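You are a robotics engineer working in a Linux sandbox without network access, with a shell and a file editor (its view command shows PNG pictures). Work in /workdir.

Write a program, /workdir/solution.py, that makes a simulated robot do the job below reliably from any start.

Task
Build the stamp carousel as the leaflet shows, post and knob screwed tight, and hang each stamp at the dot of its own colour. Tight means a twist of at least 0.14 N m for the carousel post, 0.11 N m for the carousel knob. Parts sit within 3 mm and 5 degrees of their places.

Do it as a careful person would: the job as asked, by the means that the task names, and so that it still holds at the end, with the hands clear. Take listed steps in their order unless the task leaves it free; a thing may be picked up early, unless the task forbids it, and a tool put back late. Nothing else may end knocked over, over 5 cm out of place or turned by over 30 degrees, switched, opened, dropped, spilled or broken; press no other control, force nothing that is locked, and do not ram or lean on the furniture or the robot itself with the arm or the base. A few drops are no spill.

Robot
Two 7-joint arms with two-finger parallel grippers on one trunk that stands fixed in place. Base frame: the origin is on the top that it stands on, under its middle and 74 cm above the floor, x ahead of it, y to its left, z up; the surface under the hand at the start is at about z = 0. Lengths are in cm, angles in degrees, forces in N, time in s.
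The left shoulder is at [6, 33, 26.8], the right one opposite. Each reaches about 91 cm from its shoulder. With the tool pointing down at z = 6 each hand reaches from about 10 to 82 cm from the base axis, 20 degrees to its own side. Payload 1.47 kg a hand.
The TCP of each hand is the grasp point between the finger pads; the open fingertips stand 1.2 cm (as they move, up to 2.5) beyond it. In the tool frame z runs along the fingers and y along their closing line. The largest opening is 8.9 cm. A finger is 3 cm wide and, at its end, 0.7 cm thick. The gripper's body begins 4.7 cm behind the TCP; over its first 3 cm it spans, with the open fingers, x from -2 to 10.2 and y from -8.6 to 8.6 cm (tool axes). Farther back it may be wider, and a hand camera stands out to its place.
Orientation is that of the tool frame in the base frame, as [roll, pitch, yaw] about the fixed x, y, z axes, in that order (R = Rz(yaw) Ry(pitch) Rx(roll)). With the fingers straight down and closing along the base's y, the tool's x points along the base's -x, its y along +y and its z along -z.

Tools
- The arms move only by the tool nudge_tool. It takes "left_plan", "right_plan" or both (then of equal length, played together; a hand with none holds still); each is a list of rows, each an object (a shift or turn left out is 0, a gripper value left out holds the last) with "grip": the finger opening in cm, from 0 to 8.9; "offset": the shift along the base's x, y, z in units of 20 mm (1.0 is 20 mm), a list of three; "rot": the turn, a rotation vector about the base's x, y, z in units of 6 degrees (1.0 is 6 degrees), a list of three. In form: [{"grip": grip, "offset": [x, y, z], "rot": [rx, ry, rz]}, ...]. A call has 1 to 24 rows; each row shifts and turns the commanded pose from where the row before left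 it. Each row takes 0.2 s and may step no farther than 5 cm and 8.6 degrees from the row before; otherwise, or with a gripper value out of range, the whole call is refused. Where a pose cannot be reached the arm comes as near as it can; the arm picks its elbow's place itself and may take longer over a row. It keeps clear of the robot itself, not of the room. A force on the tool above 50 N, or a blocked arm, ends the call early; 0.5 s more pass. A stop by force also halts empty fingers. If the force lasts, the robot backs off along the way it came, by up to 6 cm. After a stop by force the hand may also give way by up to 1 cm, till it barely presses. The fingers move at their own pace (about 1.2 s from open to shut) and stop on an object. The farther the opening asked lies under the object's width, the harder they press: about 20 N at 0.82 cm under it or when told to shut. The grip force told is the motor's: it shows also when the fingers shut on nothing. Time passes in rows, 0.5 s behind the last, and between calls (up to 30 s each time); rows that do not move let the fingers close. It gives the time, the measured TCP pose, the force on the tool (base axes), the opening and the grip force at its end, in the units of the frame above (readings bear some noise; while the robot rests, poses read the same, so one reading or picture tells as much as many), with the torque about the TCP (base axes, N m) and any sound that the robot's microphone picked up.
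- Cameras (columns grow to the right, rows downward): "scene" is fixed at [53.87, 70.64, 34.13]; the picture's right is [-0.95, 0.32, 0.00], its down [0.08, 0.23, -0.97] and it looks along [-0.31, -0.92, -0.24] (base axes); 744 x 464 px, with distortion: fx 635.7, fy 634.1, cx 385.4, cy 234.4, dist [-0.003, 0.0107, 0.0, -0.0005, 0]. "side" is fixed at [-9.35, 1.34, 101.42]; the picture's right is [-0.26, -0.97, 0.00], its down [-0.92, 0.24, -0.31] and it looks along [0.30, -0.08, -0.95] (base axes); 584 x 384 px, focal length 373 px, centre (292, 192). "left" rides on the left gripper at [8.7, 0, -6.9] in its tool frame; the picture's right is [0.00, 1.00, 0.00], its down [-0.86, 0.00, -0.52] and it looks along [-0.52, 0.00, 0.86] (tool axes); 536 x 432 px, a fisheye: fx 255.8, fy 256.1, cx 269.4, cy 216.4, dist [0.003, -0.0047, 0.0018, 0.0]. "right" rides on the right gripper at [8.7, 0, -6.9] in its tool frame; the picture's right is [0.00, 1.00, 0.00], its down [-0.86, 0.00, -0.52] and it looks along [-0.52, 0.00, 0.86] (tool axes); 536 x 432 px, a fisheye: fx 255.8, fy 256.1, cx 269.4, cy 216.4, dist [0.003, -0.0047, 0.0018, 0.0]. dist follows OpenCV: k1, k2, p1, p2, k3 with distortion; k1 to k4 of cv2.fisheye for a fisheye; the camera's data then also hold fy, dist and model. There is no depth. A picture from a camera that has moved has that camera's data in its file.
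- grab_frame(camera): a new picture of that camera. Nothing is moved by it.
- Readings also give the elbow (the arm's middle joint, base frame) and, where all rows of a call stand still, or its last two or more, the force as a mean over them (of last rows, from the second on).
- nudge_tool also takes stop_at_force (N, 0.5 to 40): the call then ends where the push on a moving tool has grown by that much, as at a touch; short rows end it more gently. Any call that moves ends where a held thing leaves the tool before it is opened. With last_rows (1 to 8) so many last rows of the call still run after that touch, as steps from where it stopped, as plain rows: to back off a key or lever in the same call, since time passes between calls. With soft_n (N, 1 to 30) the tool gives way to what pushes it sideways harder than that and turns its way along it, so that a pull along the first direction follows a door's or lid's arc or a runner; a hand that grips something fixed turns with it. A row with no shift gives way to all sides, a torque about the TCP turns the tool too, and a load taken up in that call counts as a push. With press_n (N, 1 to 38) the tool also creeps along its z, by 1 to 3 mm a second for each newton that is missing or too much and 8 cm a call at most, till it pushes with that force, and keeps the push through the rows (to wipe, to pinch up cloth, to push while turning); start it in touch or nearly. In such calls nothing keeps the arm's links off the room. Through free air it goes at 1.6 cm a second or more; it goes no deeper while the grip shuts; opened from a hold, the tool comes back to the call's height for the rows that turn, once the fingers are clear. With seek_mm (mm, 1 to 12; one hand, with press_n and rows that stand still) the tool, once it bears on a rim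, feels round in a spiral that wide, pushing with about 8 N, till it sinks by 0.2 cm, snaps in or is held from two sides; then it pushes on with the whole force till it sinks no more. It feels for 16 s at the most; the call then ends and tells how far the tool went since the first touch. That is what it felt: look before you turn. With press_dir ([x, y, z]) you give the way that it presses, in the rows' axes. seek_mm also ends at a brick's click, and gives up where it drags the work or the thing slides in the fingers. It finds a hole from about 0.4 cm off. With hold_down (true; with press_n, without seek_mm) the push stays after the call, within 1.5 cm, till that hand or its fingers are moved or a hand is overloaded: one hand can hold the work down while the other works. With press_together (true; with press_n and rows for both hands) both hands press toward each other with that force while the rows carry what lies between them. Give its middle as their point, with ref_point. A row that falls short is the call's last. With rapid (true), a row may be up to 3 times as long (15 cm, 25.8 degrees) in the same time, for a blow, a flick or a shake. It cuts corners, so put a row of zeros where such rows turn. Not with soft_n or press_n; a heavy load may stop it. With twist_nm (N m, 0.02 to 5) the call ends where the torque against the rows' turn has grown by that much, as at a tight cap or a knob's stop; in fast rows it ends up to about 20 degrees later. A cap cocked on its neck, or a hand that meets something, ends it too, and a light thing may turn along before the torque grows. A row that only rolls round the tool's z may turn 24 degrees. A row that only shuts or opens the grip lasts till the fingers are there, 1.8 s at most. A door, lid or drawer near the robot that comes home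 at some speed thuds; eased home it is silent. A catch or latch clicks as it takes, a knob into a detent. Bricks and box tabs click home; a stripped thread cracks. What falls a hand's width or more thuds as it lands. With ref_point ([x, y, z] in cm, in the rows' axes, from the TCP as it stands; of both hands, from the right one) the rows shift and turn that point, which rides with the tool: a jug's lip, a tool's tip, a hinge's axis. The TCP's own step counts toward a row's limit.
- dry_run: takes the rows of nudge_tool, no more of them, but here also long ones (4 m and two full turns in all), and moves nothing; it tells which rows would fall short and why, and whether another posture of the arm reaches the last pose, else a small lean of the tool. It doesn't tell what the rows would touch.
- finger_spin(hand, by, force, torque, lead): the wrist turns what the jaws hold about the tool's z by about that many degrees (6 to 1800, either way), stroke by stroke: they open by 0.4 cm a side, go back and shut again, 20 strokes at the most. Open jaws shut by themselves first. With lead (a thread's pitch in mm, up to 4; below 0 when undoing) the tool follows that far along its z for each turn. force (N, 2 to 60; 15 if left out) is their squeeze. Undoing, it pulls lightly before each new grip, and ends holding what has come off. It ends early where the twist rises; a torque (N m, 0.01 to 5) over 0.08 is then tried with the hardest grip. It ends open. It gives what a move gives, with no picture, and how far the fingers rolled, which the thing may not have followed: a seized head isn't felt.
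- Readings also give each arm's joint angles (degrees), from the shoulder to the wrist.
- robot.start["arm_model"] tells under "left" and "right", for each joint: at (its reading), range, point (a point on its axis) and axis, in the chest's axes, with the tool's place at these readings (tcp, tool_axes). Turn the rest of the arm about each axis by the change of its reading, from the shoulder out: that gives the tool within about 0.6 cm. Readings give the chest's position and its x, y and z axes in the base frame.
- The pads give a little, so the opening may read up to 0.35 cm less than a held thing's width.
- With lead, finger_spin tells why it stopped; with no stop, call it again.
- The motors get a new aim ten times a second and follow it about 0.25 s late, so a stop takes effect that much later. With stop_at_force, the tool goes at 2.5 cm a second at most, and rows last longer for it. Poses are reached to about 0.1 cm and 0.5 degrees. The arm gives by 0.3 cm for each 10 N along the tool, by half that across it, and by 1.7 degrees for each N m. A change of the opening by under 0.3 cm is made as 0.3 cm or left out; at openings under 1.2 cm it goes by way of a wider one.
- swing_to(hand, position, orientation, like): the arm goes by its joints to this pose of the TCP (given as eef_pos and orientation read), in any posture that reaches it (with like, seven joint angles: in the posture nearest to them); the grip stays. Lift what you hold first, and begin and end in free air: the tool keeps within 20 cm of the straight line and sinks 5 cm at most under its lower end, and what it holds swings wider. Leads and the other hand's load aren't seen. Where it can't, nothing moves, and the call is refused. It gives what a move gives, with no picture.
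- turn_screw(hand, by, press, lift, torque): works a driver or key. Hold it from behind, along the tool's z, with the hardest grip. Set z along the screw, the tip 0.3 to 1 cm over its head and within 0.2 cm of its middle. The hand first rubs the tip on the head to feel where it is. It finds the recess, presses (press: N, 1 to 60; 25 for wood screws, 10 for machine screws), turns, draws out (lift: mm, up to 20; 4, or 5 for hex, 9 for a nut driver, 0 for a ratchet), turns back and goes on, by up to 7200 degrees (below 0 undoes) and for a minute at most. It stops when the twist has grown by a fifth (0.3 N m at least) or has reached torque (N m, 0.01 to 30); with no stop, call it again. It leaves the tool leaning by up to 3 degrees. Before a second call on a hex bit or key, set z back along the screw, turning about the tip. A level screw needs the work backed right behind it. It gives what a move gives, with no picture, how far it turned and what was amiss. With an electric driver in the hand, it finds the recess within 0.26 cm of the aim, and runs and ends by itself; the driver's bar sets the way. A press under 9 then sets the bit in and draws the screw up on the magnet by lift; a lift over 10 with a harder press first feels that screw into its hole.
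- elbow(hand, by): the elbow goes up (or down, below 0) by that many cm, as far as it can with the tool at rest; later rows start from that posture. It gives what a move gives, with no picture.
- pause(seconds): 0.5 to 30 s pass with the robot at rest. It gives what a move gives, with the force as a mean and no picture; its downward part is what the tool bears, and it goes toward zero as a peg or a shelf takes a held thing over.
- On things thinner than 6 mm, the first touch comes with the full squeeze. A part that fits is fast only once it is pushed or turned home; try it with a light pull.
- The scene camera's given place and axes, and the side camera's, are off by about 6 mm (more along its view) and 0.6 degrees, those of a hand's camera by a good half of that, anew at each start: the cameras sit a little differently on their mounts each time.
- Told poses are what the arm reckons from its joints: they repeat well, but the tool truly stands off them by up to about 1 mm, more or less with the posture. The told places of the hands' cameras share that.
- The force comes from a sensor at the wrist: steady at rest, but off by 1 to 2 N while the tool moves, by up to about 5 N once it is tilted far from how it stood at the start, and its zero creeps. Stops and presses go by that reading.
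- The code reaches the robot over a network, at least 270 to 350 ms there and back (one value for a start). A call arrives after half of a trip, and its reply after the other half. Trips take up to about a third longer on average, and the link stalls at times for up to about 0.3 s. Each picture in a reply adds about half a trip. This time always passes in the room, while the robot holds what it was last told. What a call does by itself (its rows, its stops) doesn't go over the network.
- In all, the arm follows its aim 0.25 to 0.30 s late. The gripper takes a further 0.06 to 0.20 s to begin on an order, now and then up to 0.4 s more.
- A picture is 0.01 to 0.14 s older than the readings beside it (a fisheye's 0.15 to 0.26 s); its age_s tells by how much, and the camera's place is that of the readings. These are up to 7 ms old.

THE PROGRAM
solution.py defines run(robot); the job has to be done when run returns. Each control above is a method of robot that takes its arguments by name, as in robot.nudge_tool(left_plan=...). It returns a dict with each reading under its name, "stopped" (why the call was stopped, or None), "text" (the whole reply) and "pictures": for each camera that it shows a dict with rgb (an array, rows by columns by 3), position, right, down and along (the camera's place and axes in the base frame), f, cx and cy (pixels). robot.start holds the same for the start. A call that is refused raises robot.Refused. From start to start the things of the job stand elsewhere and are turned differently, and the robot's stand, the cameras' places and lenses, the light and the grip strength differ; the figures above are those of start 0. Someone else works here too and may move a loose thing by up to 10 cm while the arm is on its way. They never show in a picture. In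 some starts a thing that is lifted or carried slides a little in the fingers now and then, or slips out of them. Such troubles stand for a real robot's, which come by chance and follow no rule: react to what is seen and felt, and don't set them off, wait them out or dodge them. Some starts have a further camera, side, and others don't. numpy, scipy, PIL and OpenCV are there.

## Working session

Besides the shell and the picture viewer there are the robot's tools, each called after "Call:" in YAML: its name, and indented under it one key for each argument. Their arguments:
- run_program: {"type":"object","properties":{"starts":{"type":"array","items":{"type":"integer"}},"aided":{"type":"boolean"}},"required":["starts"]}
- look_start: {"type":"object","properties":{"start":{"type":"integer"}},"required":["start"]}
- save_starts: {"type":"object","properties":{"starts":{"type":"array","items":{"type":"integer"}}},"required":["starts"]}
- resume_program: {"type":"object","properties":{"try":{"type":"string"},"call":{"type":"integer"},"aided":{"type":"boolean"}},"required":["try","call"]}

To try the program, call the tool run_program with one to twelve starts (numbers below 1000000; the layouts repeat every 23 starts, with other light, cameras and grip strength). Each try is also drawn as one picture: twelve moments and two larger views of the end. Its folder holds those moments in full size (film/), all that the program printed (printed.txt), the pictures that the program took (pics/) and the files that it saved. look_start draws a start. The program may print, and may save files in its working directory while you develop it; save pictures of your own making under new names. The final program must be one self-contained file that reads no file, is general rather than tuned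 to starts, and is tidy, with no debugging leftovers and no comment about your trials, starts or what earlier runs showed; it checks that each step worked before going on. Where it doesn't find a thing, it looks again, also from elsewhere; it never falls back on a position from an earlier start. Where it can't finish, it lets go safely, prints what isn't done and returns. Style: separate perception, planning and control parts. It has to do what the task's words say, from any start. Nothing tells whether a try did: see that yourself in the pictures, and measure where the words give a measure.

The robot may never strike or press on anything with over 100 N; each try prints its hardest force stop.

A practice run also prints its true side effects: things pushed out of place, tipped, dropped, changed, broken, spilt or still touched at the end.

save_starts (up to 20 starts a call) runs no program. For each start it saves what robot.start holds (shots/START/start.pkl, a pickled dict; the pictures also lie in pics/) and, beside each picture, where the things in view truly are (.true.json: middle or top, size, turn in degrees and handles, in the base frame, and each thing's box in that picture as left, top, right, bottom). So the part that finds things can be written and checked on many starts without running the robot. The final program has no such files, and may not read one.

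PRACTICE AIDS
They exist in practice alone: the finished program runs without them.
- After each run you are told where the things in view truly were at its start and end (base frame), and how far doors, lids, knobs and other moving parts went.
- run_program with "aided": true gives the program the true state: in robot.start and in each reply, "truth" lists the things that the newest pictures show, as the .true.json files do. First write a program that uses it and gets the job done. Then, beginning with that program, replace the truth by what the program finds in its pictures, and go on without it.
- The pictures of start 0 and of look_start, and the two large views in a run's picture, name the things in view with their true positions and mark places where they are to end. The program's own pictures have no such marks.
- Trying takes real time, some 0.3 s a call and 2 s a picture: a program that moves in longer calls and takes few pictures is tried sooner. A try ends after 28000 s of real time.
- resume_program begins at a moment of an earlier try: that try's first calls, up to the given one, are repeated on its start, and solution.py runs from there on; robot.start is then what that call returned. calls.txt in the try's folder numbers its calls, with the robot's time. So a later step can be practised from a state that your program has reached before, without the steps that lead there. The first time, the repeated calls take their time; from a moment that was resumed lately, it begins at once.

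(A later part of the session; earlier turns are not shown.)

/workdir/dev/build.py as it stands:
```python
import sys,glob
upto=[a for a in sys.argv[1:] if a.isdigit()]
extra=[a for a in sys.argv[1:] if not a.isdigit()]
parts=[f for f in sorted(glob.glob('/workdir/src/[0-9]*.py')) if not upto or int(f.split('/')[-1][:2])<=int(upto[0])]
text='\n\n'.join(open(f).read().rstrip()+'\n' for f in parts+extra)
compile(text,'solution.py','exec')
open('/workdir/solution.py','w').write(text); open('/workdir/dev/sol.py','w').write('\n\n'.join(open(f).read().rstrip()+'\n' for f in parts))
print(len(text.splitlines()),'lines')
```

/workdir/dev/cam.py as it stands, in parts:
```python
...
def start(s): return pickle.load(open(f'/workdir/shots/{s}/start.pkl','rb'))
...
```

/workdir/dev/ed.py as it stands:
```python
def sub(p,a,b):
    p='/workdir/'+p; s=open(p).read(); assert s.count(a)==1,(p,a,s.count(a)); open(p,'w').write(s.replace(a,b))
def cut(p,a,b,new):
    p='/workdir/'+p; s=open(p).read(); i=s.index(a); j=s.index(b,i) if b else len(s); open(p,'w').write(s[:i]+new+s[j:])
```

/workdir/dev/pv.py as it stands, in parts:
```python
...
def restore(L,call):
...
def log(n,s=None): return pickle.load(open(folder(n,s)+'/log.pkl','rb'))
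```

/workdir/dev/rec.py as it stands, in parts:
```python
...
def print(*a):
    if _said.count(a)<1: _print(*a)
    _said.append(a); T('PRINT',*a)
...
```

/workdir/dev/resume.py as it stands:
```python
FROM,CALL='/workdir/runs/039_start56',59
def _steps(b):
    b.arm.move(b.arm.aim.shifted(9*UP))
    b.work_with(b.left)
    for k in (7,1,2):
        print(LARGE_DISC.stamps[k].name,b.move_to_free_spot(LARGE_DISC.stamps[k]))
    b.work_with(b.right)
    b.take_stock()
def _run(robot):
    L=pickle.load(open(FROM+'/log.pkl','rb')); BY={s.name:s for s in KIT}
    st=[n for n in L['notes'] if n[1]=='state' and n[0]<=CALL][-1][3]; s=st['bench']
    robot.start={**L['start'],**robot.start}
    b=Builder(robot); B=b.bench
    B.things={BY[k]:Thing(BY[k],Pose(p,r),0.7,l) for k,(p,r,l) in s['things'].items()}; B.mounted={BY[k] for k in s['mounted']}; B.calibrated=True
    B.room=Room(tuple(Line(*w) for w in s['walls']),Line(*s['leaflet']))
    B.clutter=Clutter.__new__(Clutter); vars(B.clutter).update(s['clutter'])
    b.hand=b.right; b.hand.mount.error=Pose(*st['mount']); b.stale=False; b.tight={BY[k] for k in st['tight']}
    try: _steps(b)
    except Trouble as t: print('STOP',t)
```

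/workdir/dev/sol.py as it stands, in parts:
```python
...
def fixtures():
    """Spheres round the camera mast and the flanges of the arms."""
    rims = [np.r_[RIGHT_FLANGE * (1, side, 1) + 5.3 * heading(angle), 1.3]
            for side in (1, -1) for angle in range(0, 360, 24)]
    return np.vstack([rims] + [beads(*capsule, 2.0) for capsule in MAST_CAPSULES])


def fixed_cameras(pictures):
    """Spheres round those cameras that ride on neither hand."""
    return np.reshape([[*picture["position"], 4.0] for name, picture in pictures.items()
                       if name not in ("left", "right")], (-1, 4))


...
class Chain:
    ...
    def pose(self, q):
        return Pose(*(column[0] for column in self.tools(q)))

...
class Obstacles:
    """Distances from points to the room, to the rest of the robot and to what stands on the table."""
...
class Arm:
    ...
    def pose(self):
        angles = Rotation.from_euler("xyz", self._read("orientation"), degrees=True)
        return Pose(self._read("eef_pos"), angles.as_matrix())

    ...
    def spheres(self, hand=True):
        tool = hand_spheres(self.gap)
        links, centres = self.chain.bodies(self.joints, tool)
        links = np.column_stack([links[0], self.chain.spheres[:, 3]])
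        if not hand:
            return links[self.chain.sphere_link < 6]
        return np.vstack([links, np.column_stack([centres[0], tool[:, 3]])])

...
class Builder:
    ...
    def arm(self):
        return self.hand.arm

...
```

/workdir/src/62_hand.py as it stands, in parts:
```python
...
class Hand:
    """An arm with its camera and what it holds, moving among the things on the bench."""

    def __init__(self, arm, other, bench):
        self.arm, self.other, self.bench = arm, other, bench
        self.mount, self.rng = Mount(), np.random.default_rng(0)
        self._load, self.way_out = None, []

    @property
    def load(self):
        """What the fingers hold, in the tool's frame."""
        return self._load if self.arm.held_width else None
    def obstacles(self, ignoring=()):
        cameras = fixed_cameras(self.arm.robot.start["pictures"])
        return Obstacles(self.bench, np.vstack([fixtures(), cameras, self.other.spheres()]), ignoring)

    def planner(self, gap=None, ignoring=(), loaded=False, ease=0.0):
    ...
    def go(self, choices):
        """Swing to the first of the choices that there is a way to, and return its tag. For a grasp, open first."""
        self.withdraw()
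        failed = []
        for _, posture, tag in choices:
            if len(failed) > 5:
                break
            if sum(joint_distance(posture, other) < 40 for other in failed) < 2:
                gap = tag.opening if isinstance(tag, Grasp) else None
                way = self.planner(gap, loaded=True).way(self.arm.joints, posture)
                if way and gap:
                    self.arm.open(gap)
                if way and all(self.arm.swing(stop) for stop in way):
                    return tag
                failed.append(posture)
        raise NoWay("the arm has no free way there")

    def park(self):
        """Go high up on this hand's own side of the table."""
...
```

```bash
cd /workdir && cut -c1-260 runs/040_start56/trace.txt
```

```text
[1] work with left
[7] refit yellow stamp True d [ 0.36 -0.28  0.  ] yaw 0.2 tilt 0.0 sup 0.54 paint 1.03 lab 1.21
[7] take yellow stamp [14.12 14.85  0.  ] y-76.3 t0.0 side 15 lean -20 w 2.2 exit 1
[14] inhand yellow stamp d [-0.07 -0.06 -0.2 ] [-0.51  0.18 -1.06] sup 0.55
[16]   ~ nudge_tool  stopped in row 19 (left hand): the force on the tool changed by as muc heard None [30.03, -31.99, 38.0] [-0.5, -0.2, -0.5] {"left joints allow a turn about the tool's z of": [190.0, -170.0]}
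[16] release yellow stamp off [-0.    0.05  0.18] F [-0.4 -0.7 -0.3]
[17] PRINT yellow stamp True
[21] refit orange stamp True d [0.3  0.12 0.  ] yaw -0.5 tilt 0.0 sup 0.58 paint 1.08 lab 1.24
[21] take orange stamp [11.04 -5.81  0.  ] y171.1 t0.0 side 180 lean 0 w 2.2 exit 1
[27] REFUSED swing_to it found no way there; nothing moved
[29] REFUSED swing_to it found no way there; nothing moved
[30] REFUSED swing_to it found no way there; nothing moved
[32] REFUSED swing_to it found no way there; nothing moved
[33] REFUSED swing_to it found no way there; nothing moved
[34] REFUSED swing_to it found no way there; nothing moved
[36] REFUSED swing_to it found no way there; nothing moved
[37] REFUSED swing_to it found no way there; nothing moved
[39] REFUSED swing_to it found no way there; nothing moved
[41] REFUSED swing_to it found no way there; nothing moved
[43] REFUSED swing_to it found no way there; nothing moved
[45] REFUSED swing_to it found no way there; nothing moved
[46] REFUSED swing_to it found no way there; nothing moved
[47] REFUSED swing_to it found no way there; nothing moved
[49] REFUSED swing_to it found no way there; nothing moved
[50] REFUSED swing_to it found no way there; nothing moved
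[53] REFUSED swing_to it found no way there; nothing moved
[55] REFUSED swing_to it found no way there; nothing moved
[57] REFUSED swing_to it found no way there; nothing moved
[59] REFUSED swing_to it found no way there; nothing moved
[60] REFUSED swing_to it found no way there; nothing moved
[62] REFUSED swing_to it found no way there; nothing moved
[63] REFUSED swing_to it found no way there; nothing moved
[65] REFUSED swing_to it found no way there; nothing moved
[67] REFUSED swing_to it found no way there; nothing moved
[69] REFUSED swing_to it found no way there; nothing moved
[71] REFUSED swing_to it found no way there; nothing moved
[73] REFUSED swing_to it found no way there; nothing moved
[75] REFUSED swing_to it found no way there; nothing moved
[77] REFUSED swing_to it found no way there; nothing moved
[78] REFUSED swing_to it found no way there; nothing moved
[80] REFUSED swing_to it found no way there; nothing moved
[82] REFUSED swing_to it found no way there; nothing moved
[84] REFUSED swing_to it found no way there; nothing moved
[86] REFUSED swing_to it found no way there; nothing moved
[88] REFUSED swing_to it found no way there; nothing moved
[89] REFUSED swing_to it found no way there; nothing moved
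[90] REFUSED swing_to it found no way there; nothing moved
[92] REFUSED swing_to it found no way there; nothing moved
[94] REFUSED swing_to it found no way there; nothing moved
[96] REFUSED swing_to it found no way there; nothing moved
[98] REFUSED swing_to it found no way there; nothing moved
[100] REFUSED swing_to it found no way there; nothing moved
[102] REFUSED swing_to it found no way there; nothing moved
[103] REFUSED swing_to it found no way there; nothing moved
[105] REFUSED swing_to it found no way there; nothing moved
[106] REFUSED swing_to it found no way there; nothing moved
[107] REFUSED swing_to it found no way there; nothing moved
[107] PRINT orange stamp False
[108] REFUSED swing_to it found no way there; nothing moved
[109] REFUSED swing_to it found no way there; nothing moved
[110] REFUSED swing_to it found no way there; nothing moved
[112] REFUSED swing_to it found no way there; nothing moved
[113] REFUSED swing_to it found no way there; nothing moved
[114] REFUSED swing_to it found no way there; nothing moved
[115] REFUSED swing_to it found no way there; nothing moved
[116] REFUSED swing_to it found no way there; nothing moved
[118] REFUSED swing_to it found no way there; nothing moved
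[120] REFUSED swing_to it found no way there; nothing moved
[122] REFUSED swing_to it found no way there; nothing moved
[124] REFUSED swing_to it found no way there; nothing moved
[125] REFUSED swing_to it found no way there; nothing moved
[127] REFUSED swing_to it found no way there; nothing moved
[128] REFUSED swing_to it found no way there; nothing moved
[129] REFUSED swing_to it found no way there; nothing moved
[131] REFUSED swing_to it found no way there; nothing moved
[133] REFUSED swing_to it found no way there; nothing moved
[135] REFUSED swing_to it found no way there; nothing moved
[137] REFUSED swing_to it found no way there; nothing moved
[138] REFUSED swing_to it found no way there; nothing moved
[140] REFUSED swing_to it found no way there; nothing moved
[141] REFUSED swing_to it found no way there; nothing moved
[143] REFUSED swing_to it found no way there; nothing moved
[144] REFUSED swing_to it found no way there; nothing moved
[145] REFUSED swing_to it found no way there; nothing moved
[146] REFUSED swing_to it found no way there; nothing moved
[147] REFUSED swing_to it found no way there; nothing moved
[148] REFUSED swing_to it found no way there; nothing moved
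[149] REFUSED swing_to it found no way there; nothing moved
[150] REFUSED swing_to it found no way there; nothing moved
[151] REFUSED swing_to it found no way there; nothing moved
[153] REFUSED swing_to it found no way there; nothing moved
[155] REFUSED swing_to it found no way there; nothing moved
[157] REFUSED swing_to it found no way there; nothing moved
[158] REFUSED swing_to it found no way there; nothing moved
[159] REFUSED swing_to it found no way there; nothing moved
[160] REFUSED swing_to it found no way there; nothing moved
[162] REFUSED swing_to it found no way there; nothing moved
[164] REFUSED swing_to it found no way there; nothing moved
[166] REFUSED swing_to it found no way there; nothing moved
[168] REFUSED swing_to it found no way there; nothing moved
[170] REFUSED swing_to it found no way there; nothing moved
[172] REFUSED swing_to it found no way there; nothing moved
[173] REFUSED swing_to it found no way there; nothing moved
[174] REFUSED swing_to it found no way there; nothing moved
[176] REFUSED swing_to it found no way there; nothing moved
[178] REFUSED swing_to it found no way there; nothing moved
[178] PRINT white stamp False
[178] work with right
[179] REFUSED swing_to it found no way there; nothing moved
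[180] REFUSED swing_to it found no way there; nothing moved
[181] REFUSED swing_to it found no way there; nothing moved
[182] REFUSED swing_to it found no way there; nothing moved
[183] REFUSED swing_to it found no way there; nothing moved
[184] REFUSED swing_to it found no way there; nothing moved
[185] REFUSED swing_to it found no way there; nothing moved
[186] REFUSED swing_to it found no way there; nothing moved
[188] REFUSED swing_to it found no way there; nothing moved
[190] REFUSED swing_to it found no way there; nothing moved
[192] REFUSED swing_to it found no way there; nothing moved
[194] REFUSED swing_to it found no way there; nothing moved
[195] REFUSED swing_to it found no way there; nothing moved
[196] REFUSED swing_to it found no way there; nothing moved
[198] REFUSED swing_to it found no way there; nothing moved
[200] REFUSED swing_to it found no way there; nothing moved
[202] REFUSED swing_to it found no way there; nothing moved
[204] REFUSED swing_to it found no way there; nothing moved
[206] REFUSED swing_to it found no way there; nothing moved
[208] REFUSED swing_to it found no way there; nothing moved
[209] REFUSED swing_to it found no way there; nothing moved
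[211] REFUSED swing_to it found no way there; nothing moved
[212] REFUSED swing_to it found no way there; nothing moved
[214] REFUSED swing_to it found no way there; nothing moved
[215] REFUSED swing_to it found no way there; nothing moved
[216] REFUSED swing_to it found no way there; nothing moved
[217] REFUSED swing_to it found no way there; nothing moved
[219] REFUSED swing_to it found no way there; nothing moved
[220] REFUSED swing_to it found no way there; nothing moved
[221] REFUSED swing_to it found no way there; nothing moved
[222] REFUSED swing_to it found no way there; nothing moved
[223] REFUSED swing_to it found no way there; nothing moved
[225] REFUSED swing_to it found no way there; nothing moved
[227] REFUSED swing_to it found no way there; nothing moved
[229] REFUSED swing_to it found no way there; nothing moved
[230] REFUSED swing_to it found no way there; nothing moved
[232] REFUSED swing_to it found no way there; nothing moved
[234] REFUSED swing_to it found no way there; nothing moved
[236] REFUSED swing_to it found no way there; nothing moved
[237] REFUSED swing_to it found no way there; nothing moved
[239] REFUSED swing_to it found no way there; nothing moved
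[241] REFUSED swing_to it found no way there; nothing moved
[243] REFUSED swing_to it found no way there; nothing moved
[245] REFUSED swing_to it found no way there; nothing moved
[246] REFUSED swing_to it found no way there; nothing moved
[248] REFUSED swing_to it found no way there; nothing moved
[249] REFUSED swing_to it found no way there; nothing moved
[251] REFUSED swing_to it found no way there; nothing moved
[251] PRINT STOP the orange stamp can't be moved to a free spot
[251] cpu 12 s, calls 251, rss 188
```

```bash
cd /workdir/dev && python3 - <<'E'
from pv import *
L=log(40,56); b=restore(log(39,56),59)
def dist(A,B):
    D=cdist(A[:,:3],B[:,:3])-A[:,3:]-B[:,3]; i,j=np.unravel_index(D.argmin(),D.shape); return '%.1f'%D.min(),A[i].round(),B[j].round()
for i in list(range(24,50))+[107,251]:
    n,k,c=L['calls'][i-1]
    if 'left_eef_pos' in c:
        b.left.arm.reading=b.right.arm.reading=c; print(i,n,'at',np.round(c['left_eef_pos']),np.round(c['left_joint angles']),*dist(b.left.arm.spheres(),b.right.arm.spheres()),dist(b.left.arm.spheres()[25:],fixtures())[0])
    elif n=='swing_to':
        r=b.left.arm.reading; b.left.arm.reading=dict(r,**{'left_joint angles':k['like']}); print(i,'   refused',np.round(k['position']),np.round(k['like']),*dist(b.left.arm.spheres(),b.right.arm.spheres()),dist(b.left.arm.spheres()[25:],fixtures())[0]); b.left.arm.reading=r
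E
cd ..; grep -c REFUSED runs/03[3-9]*/trace.txt | grep -v ":0"
```

```text
24 nudge_tool at [11. -6.  8.] [ 50.   1.  32. 145.  -1.  34.  74.] 10.8 [11. -6. 32.  4.] [  3. -24.  33.   5.] 3.3
25 nudge_tool at [11. -6. 15.] [ 51. -11.  31. 140.   7.  49.  68.] 10.2 [11. -7. 29.  4.] [  5. -25.  31.   5.] 4.2
26 swing_to at [ 19. -13.  17.] [ 48.   6.  27. 121.  -3.  54.  20.] 6.9 [ 17. -14.  27.   3.] [  9. -27.  27.   5.] 14.4
27    refused [ 18. -21.  16.] [ 50.  23.  31. 103. -13.  58.  -3.] 1.1 [ 16. -21.  26.   3.] [  9. -27.  27.   5.] 14.9
28 swing_to at [ 18. -17.  16.] [ 50.  14.  29. 112.  -8.  56.   9.] 3.6 [ 16. -18.  26.   3.] [  9. -27.  27.   5.] 16.7
29    refused [ 18. -21.  16.] [ 50.  23.  31. 103. -13.  58.  -3.] 1.1 [ 16. -21.  26.   3.] [  9. -27.  27.   5.] 14.9
30    refused [ 18. -19.  16.] [ 50.  18.  30. 108. -11.  57.   3.] 2.2 [ 16. -19.  26.   3.] [  9. -27.  27.   5.] 16.1
31 swing_to at [ 18. -18.  16.] [ 50.  16.  29. 110. -10.  56.   6.] 2.8 [ 16. -19.  26.   3.] [  9. -27.  27.   5.] 16.7
32    refused [ 18. -19.  16.] [ 50.  18.  30. 108. -11.  57.   3.] 2.2 [ 16. -19.  26.   3.] [  9. -27.  27.   5.] 16.1
33    refused [ 18. -21.  16.] [ 46.  24.  36. 103. -16.  58.  -2.] 1.1 [ 16. -21.  26.   3.] [  9. -27.  27.   5.] 14.9
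34    refused [ 18. -19.  16.] [ 48.  20.  33. 107. -13.  57.   2.] 1.9 [ 16. -20.  26.   3.] [  9. -27.  27.   5.] 15.7
35 swing_to at [ 18. -19.  16.] [ 50.  18.  29. 109. -10.  56.   4.] 2.3 [ 16. -19.  26.   3.] [  9. -27.  27.   5.] 16.2
36    refused [ 18. -19.  16.] [ 48.  20.  33. 107. -13.  57.   2.] 1.9 [ 16. -20.  26.   3.] [  9. -27.  27.   5.] 15.7
37    refused [ 18. -19.  16.] [ 49.  19.  31. 108. -12.  57.   3.] 2.1 [ 16. -19.  26.   3.] [  9. -27.  27.   5.] 16.0
38 swing_to at [ 25. -11.  23.] [ 37.   3.  30. 113.  -2.  65. -47.] 7.7 [ 25. -12.  45.   4.] [ 24. -25.  47.   2.] 21.2
39    refused [ 18. -21.  16.] [  47.   23.   34.  103.  -15.   58. -137.] 0.7 [ 16. -23.  26.   3.] [  9. -27.  27.   5.] 15.1
40 swing_to at [ 22. -16.  20.] [ 42.  13.  32. 108.  -9.  61. -92.] 2.6 [ 13. -18.  28.   2.] [  9. -27.  27.   5.] 19.7
41    refused [ 18. -21.  16.] [  47.   23.   34.  103.  -15.   58. -137.] 0.7 [ 16. -23.  26.   3.] [  9. -27.  27.   5.] 15.1
42 swing_to at [ 20. -19.  18.] [  42.   19.   36.  106.  -13.   60. -114.] 2.2 [ 20. -19.  42.   4.] [ 24. -25.  47.   2.] 17.4
43    refused [ 18. -21.  16.] [  47.   23.   34.  103.  -15.   58. -137.] 0.7 [ 16. -23.  26.   3.] [  9. -27.  27.   5.] 15.1
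44 swing_to at [ 19. -20.  17.] [  42.   22.   38.  105.  -16.   59. -125.] 2.4 [ 18. -22.  27.   3.] [  9. -27.  27.   5.] 16.5
45    refused [ 18. -21.  16.] [  47.   23.   34.  103.  -15.   58. -137.] 0.7 [ 16. -23.  26.   3.] [  9. -27.  27.   5.] 15.1
46    refused [ 18. -21.  16.] [  46.   24.   36.  103.  -16.   58. -137.] 0.7 [ 16. -23.  26.   3.] [  9. -27.  27.   5.] 15.1
47    refused [ 19. -20.  16.] [  44.   23.   37.  104.  -16.   59. -131.] 1.5 [ 17. -22.  26.   3.] [  9. -27.  27.   5.] 16.0
48 swing_to at [ 19. -20.  16.] [  42.   22.   38.  104.  -16.   59. -127.] 2.0 [ 18. -22.  26.   3.] [  9. -27.  27.   5.] 16.3
49    refused [ 19. -20.  16.] [  44.   23.   37.  104.  -16.   59. -131.] 1.5 [ 17. -22.  26.   3.] [  9. -27.  27.   5.] 16.0
107    refused [ 19. -21.  15.] [  79.   20.   -3.  104.    1.   56. -144.] 1.6 [ 17. -23.  25.   3.] [  9. -27.  27.   5.] 15.2
251    refused [ 18. -21.  15.] [  76.   20.    2.  104.   -1.   57. -143.] 1.4 [ 17. -22.  25.   3.] [  9. -27.  27.   5.] 15.2
runs/033_start11/trace.txt:4
runs/033_start15/trace.txt:1
runs/033_start22/trace.txt:1
runs/034_start26/trace.txt:1
runs/034_start31/trace.txt:1
runs/034_start35/trace.txt:2
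runs/034_start36/trace.txt:1
runs/035_start38/trace.txt:1
runs/035_start41/trace.txt:1
runs/035_start42/trace.txt:2
runs/039_start61/trace.txt:1
```

```bash
cd /workdir/dev && cat > e.py <<'E'
from ed import *
sub('src/62_hand.py','''        cameras = fixed_cameras(self.arm.robot.start["pictures"])
        return Obstacles(self.bench, np.vstack([fixtures(), cameras, self.other.spheres()]), ignoring)
''','''        cameras, other = fixed_cameras(self.arm.robot.start["pictures"]), self.other.spheres() + (0, 0, 0, self.BERTH)
        return Obstacles(self.bench, np.vstack([fixtures(), cameras, other]), ignoring)
''')
sub('src/62_hand.py','''moving among the things on the bench."""
''','''moving among the things on the bench."""
    BERTH = 2.2  # that the robot keeps between its two arms
''')
sub('src/62_hand.py','''        failed = []
''','''        failed, refused = [], []
''')
sub('src/62_hand.py','''                failed.append(posture)
''','''                failed.append(posture)
                refused += [self.arm.chain.pose(posture)] if way else []
        self.arm.shunned += refused
''')
E
python3 e.py; cd ..; python3 dev/build.py dev/rec.py dev/resume.py
```

```text
2649 lines
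```

Call:
resume_program:
  try: "039_start56"
  call: 59
  aided: true

```text
start 56: the program ran to its end; ended at 313 s after 81 calls; force stops 0; side effects: none; picture: runs/041_start56/film.png
truly, at the start (base frame, cm): carousel foot middle [27.6, -4.4, 1.4], turned 176.0 degrees; spacer tube middle [39.4, -8.9, 3.1], turned -141.0 degrees; large fork disc middle [38.2, 16.4, 1.1], turned -82.0 degrees; black knob stamp middle [24.8, 14.2, 3.4], turned -162.0 degrees; yellow knob stamp middle [13.8, 15.1, 3.4], turned 14.0 degrees; blue knob stamp middle [32.4, -15.6, 3.4], turned -136.0 degrees; orange knob stamp middle [10.8, -5.9, 3.4], turned -99.0 degrees; white knob stamp middle [5.8, -23.4, 3.4], turned 48.0 degrees; green knob stamp middle [30.4, -21.9, 3.4], turned 105.0 degrees; purple knob stamp middle [24.9, -26.0, 3.4], turned -16.0 degrees; red knob stamp middle [22.8, 23.6, 3.4], turned 130.0 degrees; small fork disc middle [43.6, -23.5, 1.1], turned 95.0 degrees; pink knob stamp middle [16.8, -11.8, 3.1], turned -47.0 degrees; teal knob stamp middle [19.4, 5.7, 3.1], turned -78.0 degrees; brown knob stamp middle [18.9, -34.4, 3.1], turned 162.0 degrees; grey knob stamp middle [9.6, 2.7, 3.1], turned 124.0 degrees
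truly, at the end (base frame, cm): carousel foot middle [27.6, -4.4, 1.4], turned 176.0 degrees; spacer tube middle [39.4, -8.9, 3.1], turned -141.0 degrees; large fork disc middle [38.2, 16.4, 1.1], turned -82.0 degrees; black knob stamp middle [24.8, 14.2, 3.4], turned -162.0 degrees; yellow knob stamp middle [13.5, 7.1, 3.4], turned 44.0 degrees; blue knob stamp middle [40.1, -34.9, 3.4], turned -180.0 degrees; orange knob stamp middle [17.6, -19.3, 3.4], turned -44.0 degrees; white knob stamp middle [33.8, -29.6, 3.4], turned 44.0 degrees; green knob stamp middle [30.4, -21.9, 3.4], turned 105.0 degrees; purple knob stamp middle [24.9, -26.0, 3.4], turned -16.0 degrees; red knob stamp middle [22.8, 23.6, 3.4], turned 130.0 degrees; small fork disc middle [43.6, -23.5, 1.1], turned 95.0 degrees; pink knob stamp middle [16.8, -11.8, 3.1], turned -47.0 degrees; teal knob stamp middle [19.4, 5.7, 3.1], turned -78.0 degrees; brown knob stamp middle [18.9, -34.4, 3.1], turned 162.0 degrees; grey knob stamp middle [9.6, 2.7, 3.1], turned 124.0 degrees
yellow stamp True
orange stamp True
white stamp True
```

```bash
cd /workdir && cut -c1-200 runs/041_start56/trace.txt | head -30
```

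```text
[1] work with left
[7] refit yellow stamp True d [ 0.35 -0.28  0.  ] yaw 0.1 tilt 0.0 sup 0.54 paint 1.03 lab 1.21
[7] take yellow stamp [14.11 14.86  0.  ] y-76.4 t0.0 side 15 lean -20 w 2.2 exit 1
[14] inhand yellow stamp d [-0.06 -0.06 -0.17] [-0.51 -0.32 -0.92] sup 0.58
[16]   ~ nudge_tool  stopped in row 18 (left hand): the force on the tool changed by as muc heard None [30.04, -32.0, 38.02] [-0.7, 0.1, 0.0] {"left joints allow a turn about the tool's z of": [190.0,
[16] release yellow stamp off [-0.    0.06  0.19] F [-0.9 -0.8 -0.2]
[17] PRINT yellow stamp True
[21] refit orange stamp True d [ 0.45 -0.02  0.  ] yaw 0.1 tilt 0.0 sup 0.64 paint 1.04 lab 1.33
[21] take orange stamp [11.19 -5.95  0.  ] y171.6 t0.0 side 165 lean -20 w 2.2 exit 1
[29] inhand orange stamp d [-0.07 -0.06 -0.21] [0.65 1.54 1.41] sup 0.57
[31]   ~ nudge_tool  stopped in row 17 (left hand): the force on the tool changed by as muc heard None [30.04, -32.0, 38.02] [-0.6, 0.0, -0.1] {"left joints allow a turn about the tool's z of": [320.0
[31] release orange stamp off [-0.04  0.08  0.29] F [-0.9 -1.5 -0.8]
[32] PRINT orange stamp True
[38] refit white stamp True d [0.27 0.69 0.  ] yaw 0.4 tilt 0.0 sup 0.52 paint 0.77 lab 0.18
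[38] take white stamp [  6.02 -22.7    0.  ] y-42.0 t0.0 side 105 lean -55 w 2.2 exit 1
[46] inhand white stamp d [-0.09 -0.06 -0.07] [-0.83  0.84 -0.66] sup 0.54
[48]   ~ nudge_tool  stopped in row 22 (left hand): the force on the tool changed by as muc heard None [30.04, -32.0, 38.02] [-0.6, 0.2, -0.2] {"left joints allow a turn about the tool's z of": [300.0
[48] release white stamp off [0.02 0.06 0.05] F [-0.5 -2.  -0.7]
[49] PRINT white stamp True
[49] work with right
[81] stock: missing [] lying [] changed [('yellow stamp', '[13.5   7.12  0.  ] y-45.7 t0.0'), ('orange stamp', '[ 17.61 -19.32   0.  ] y-133.8 t0.0'), ('white stamp', '[ 33.83 -29.62   0.  ] y-46.3 t0
[81] cpu 22 s, calls 81, rss 310
```

```bash
cd /workdir && python3 dev/build.py && python3 dev/lint.py && python3 dev/build.py dev/rec.py
```

```text
2544 lines
UNUSED def run
2628 lines
```

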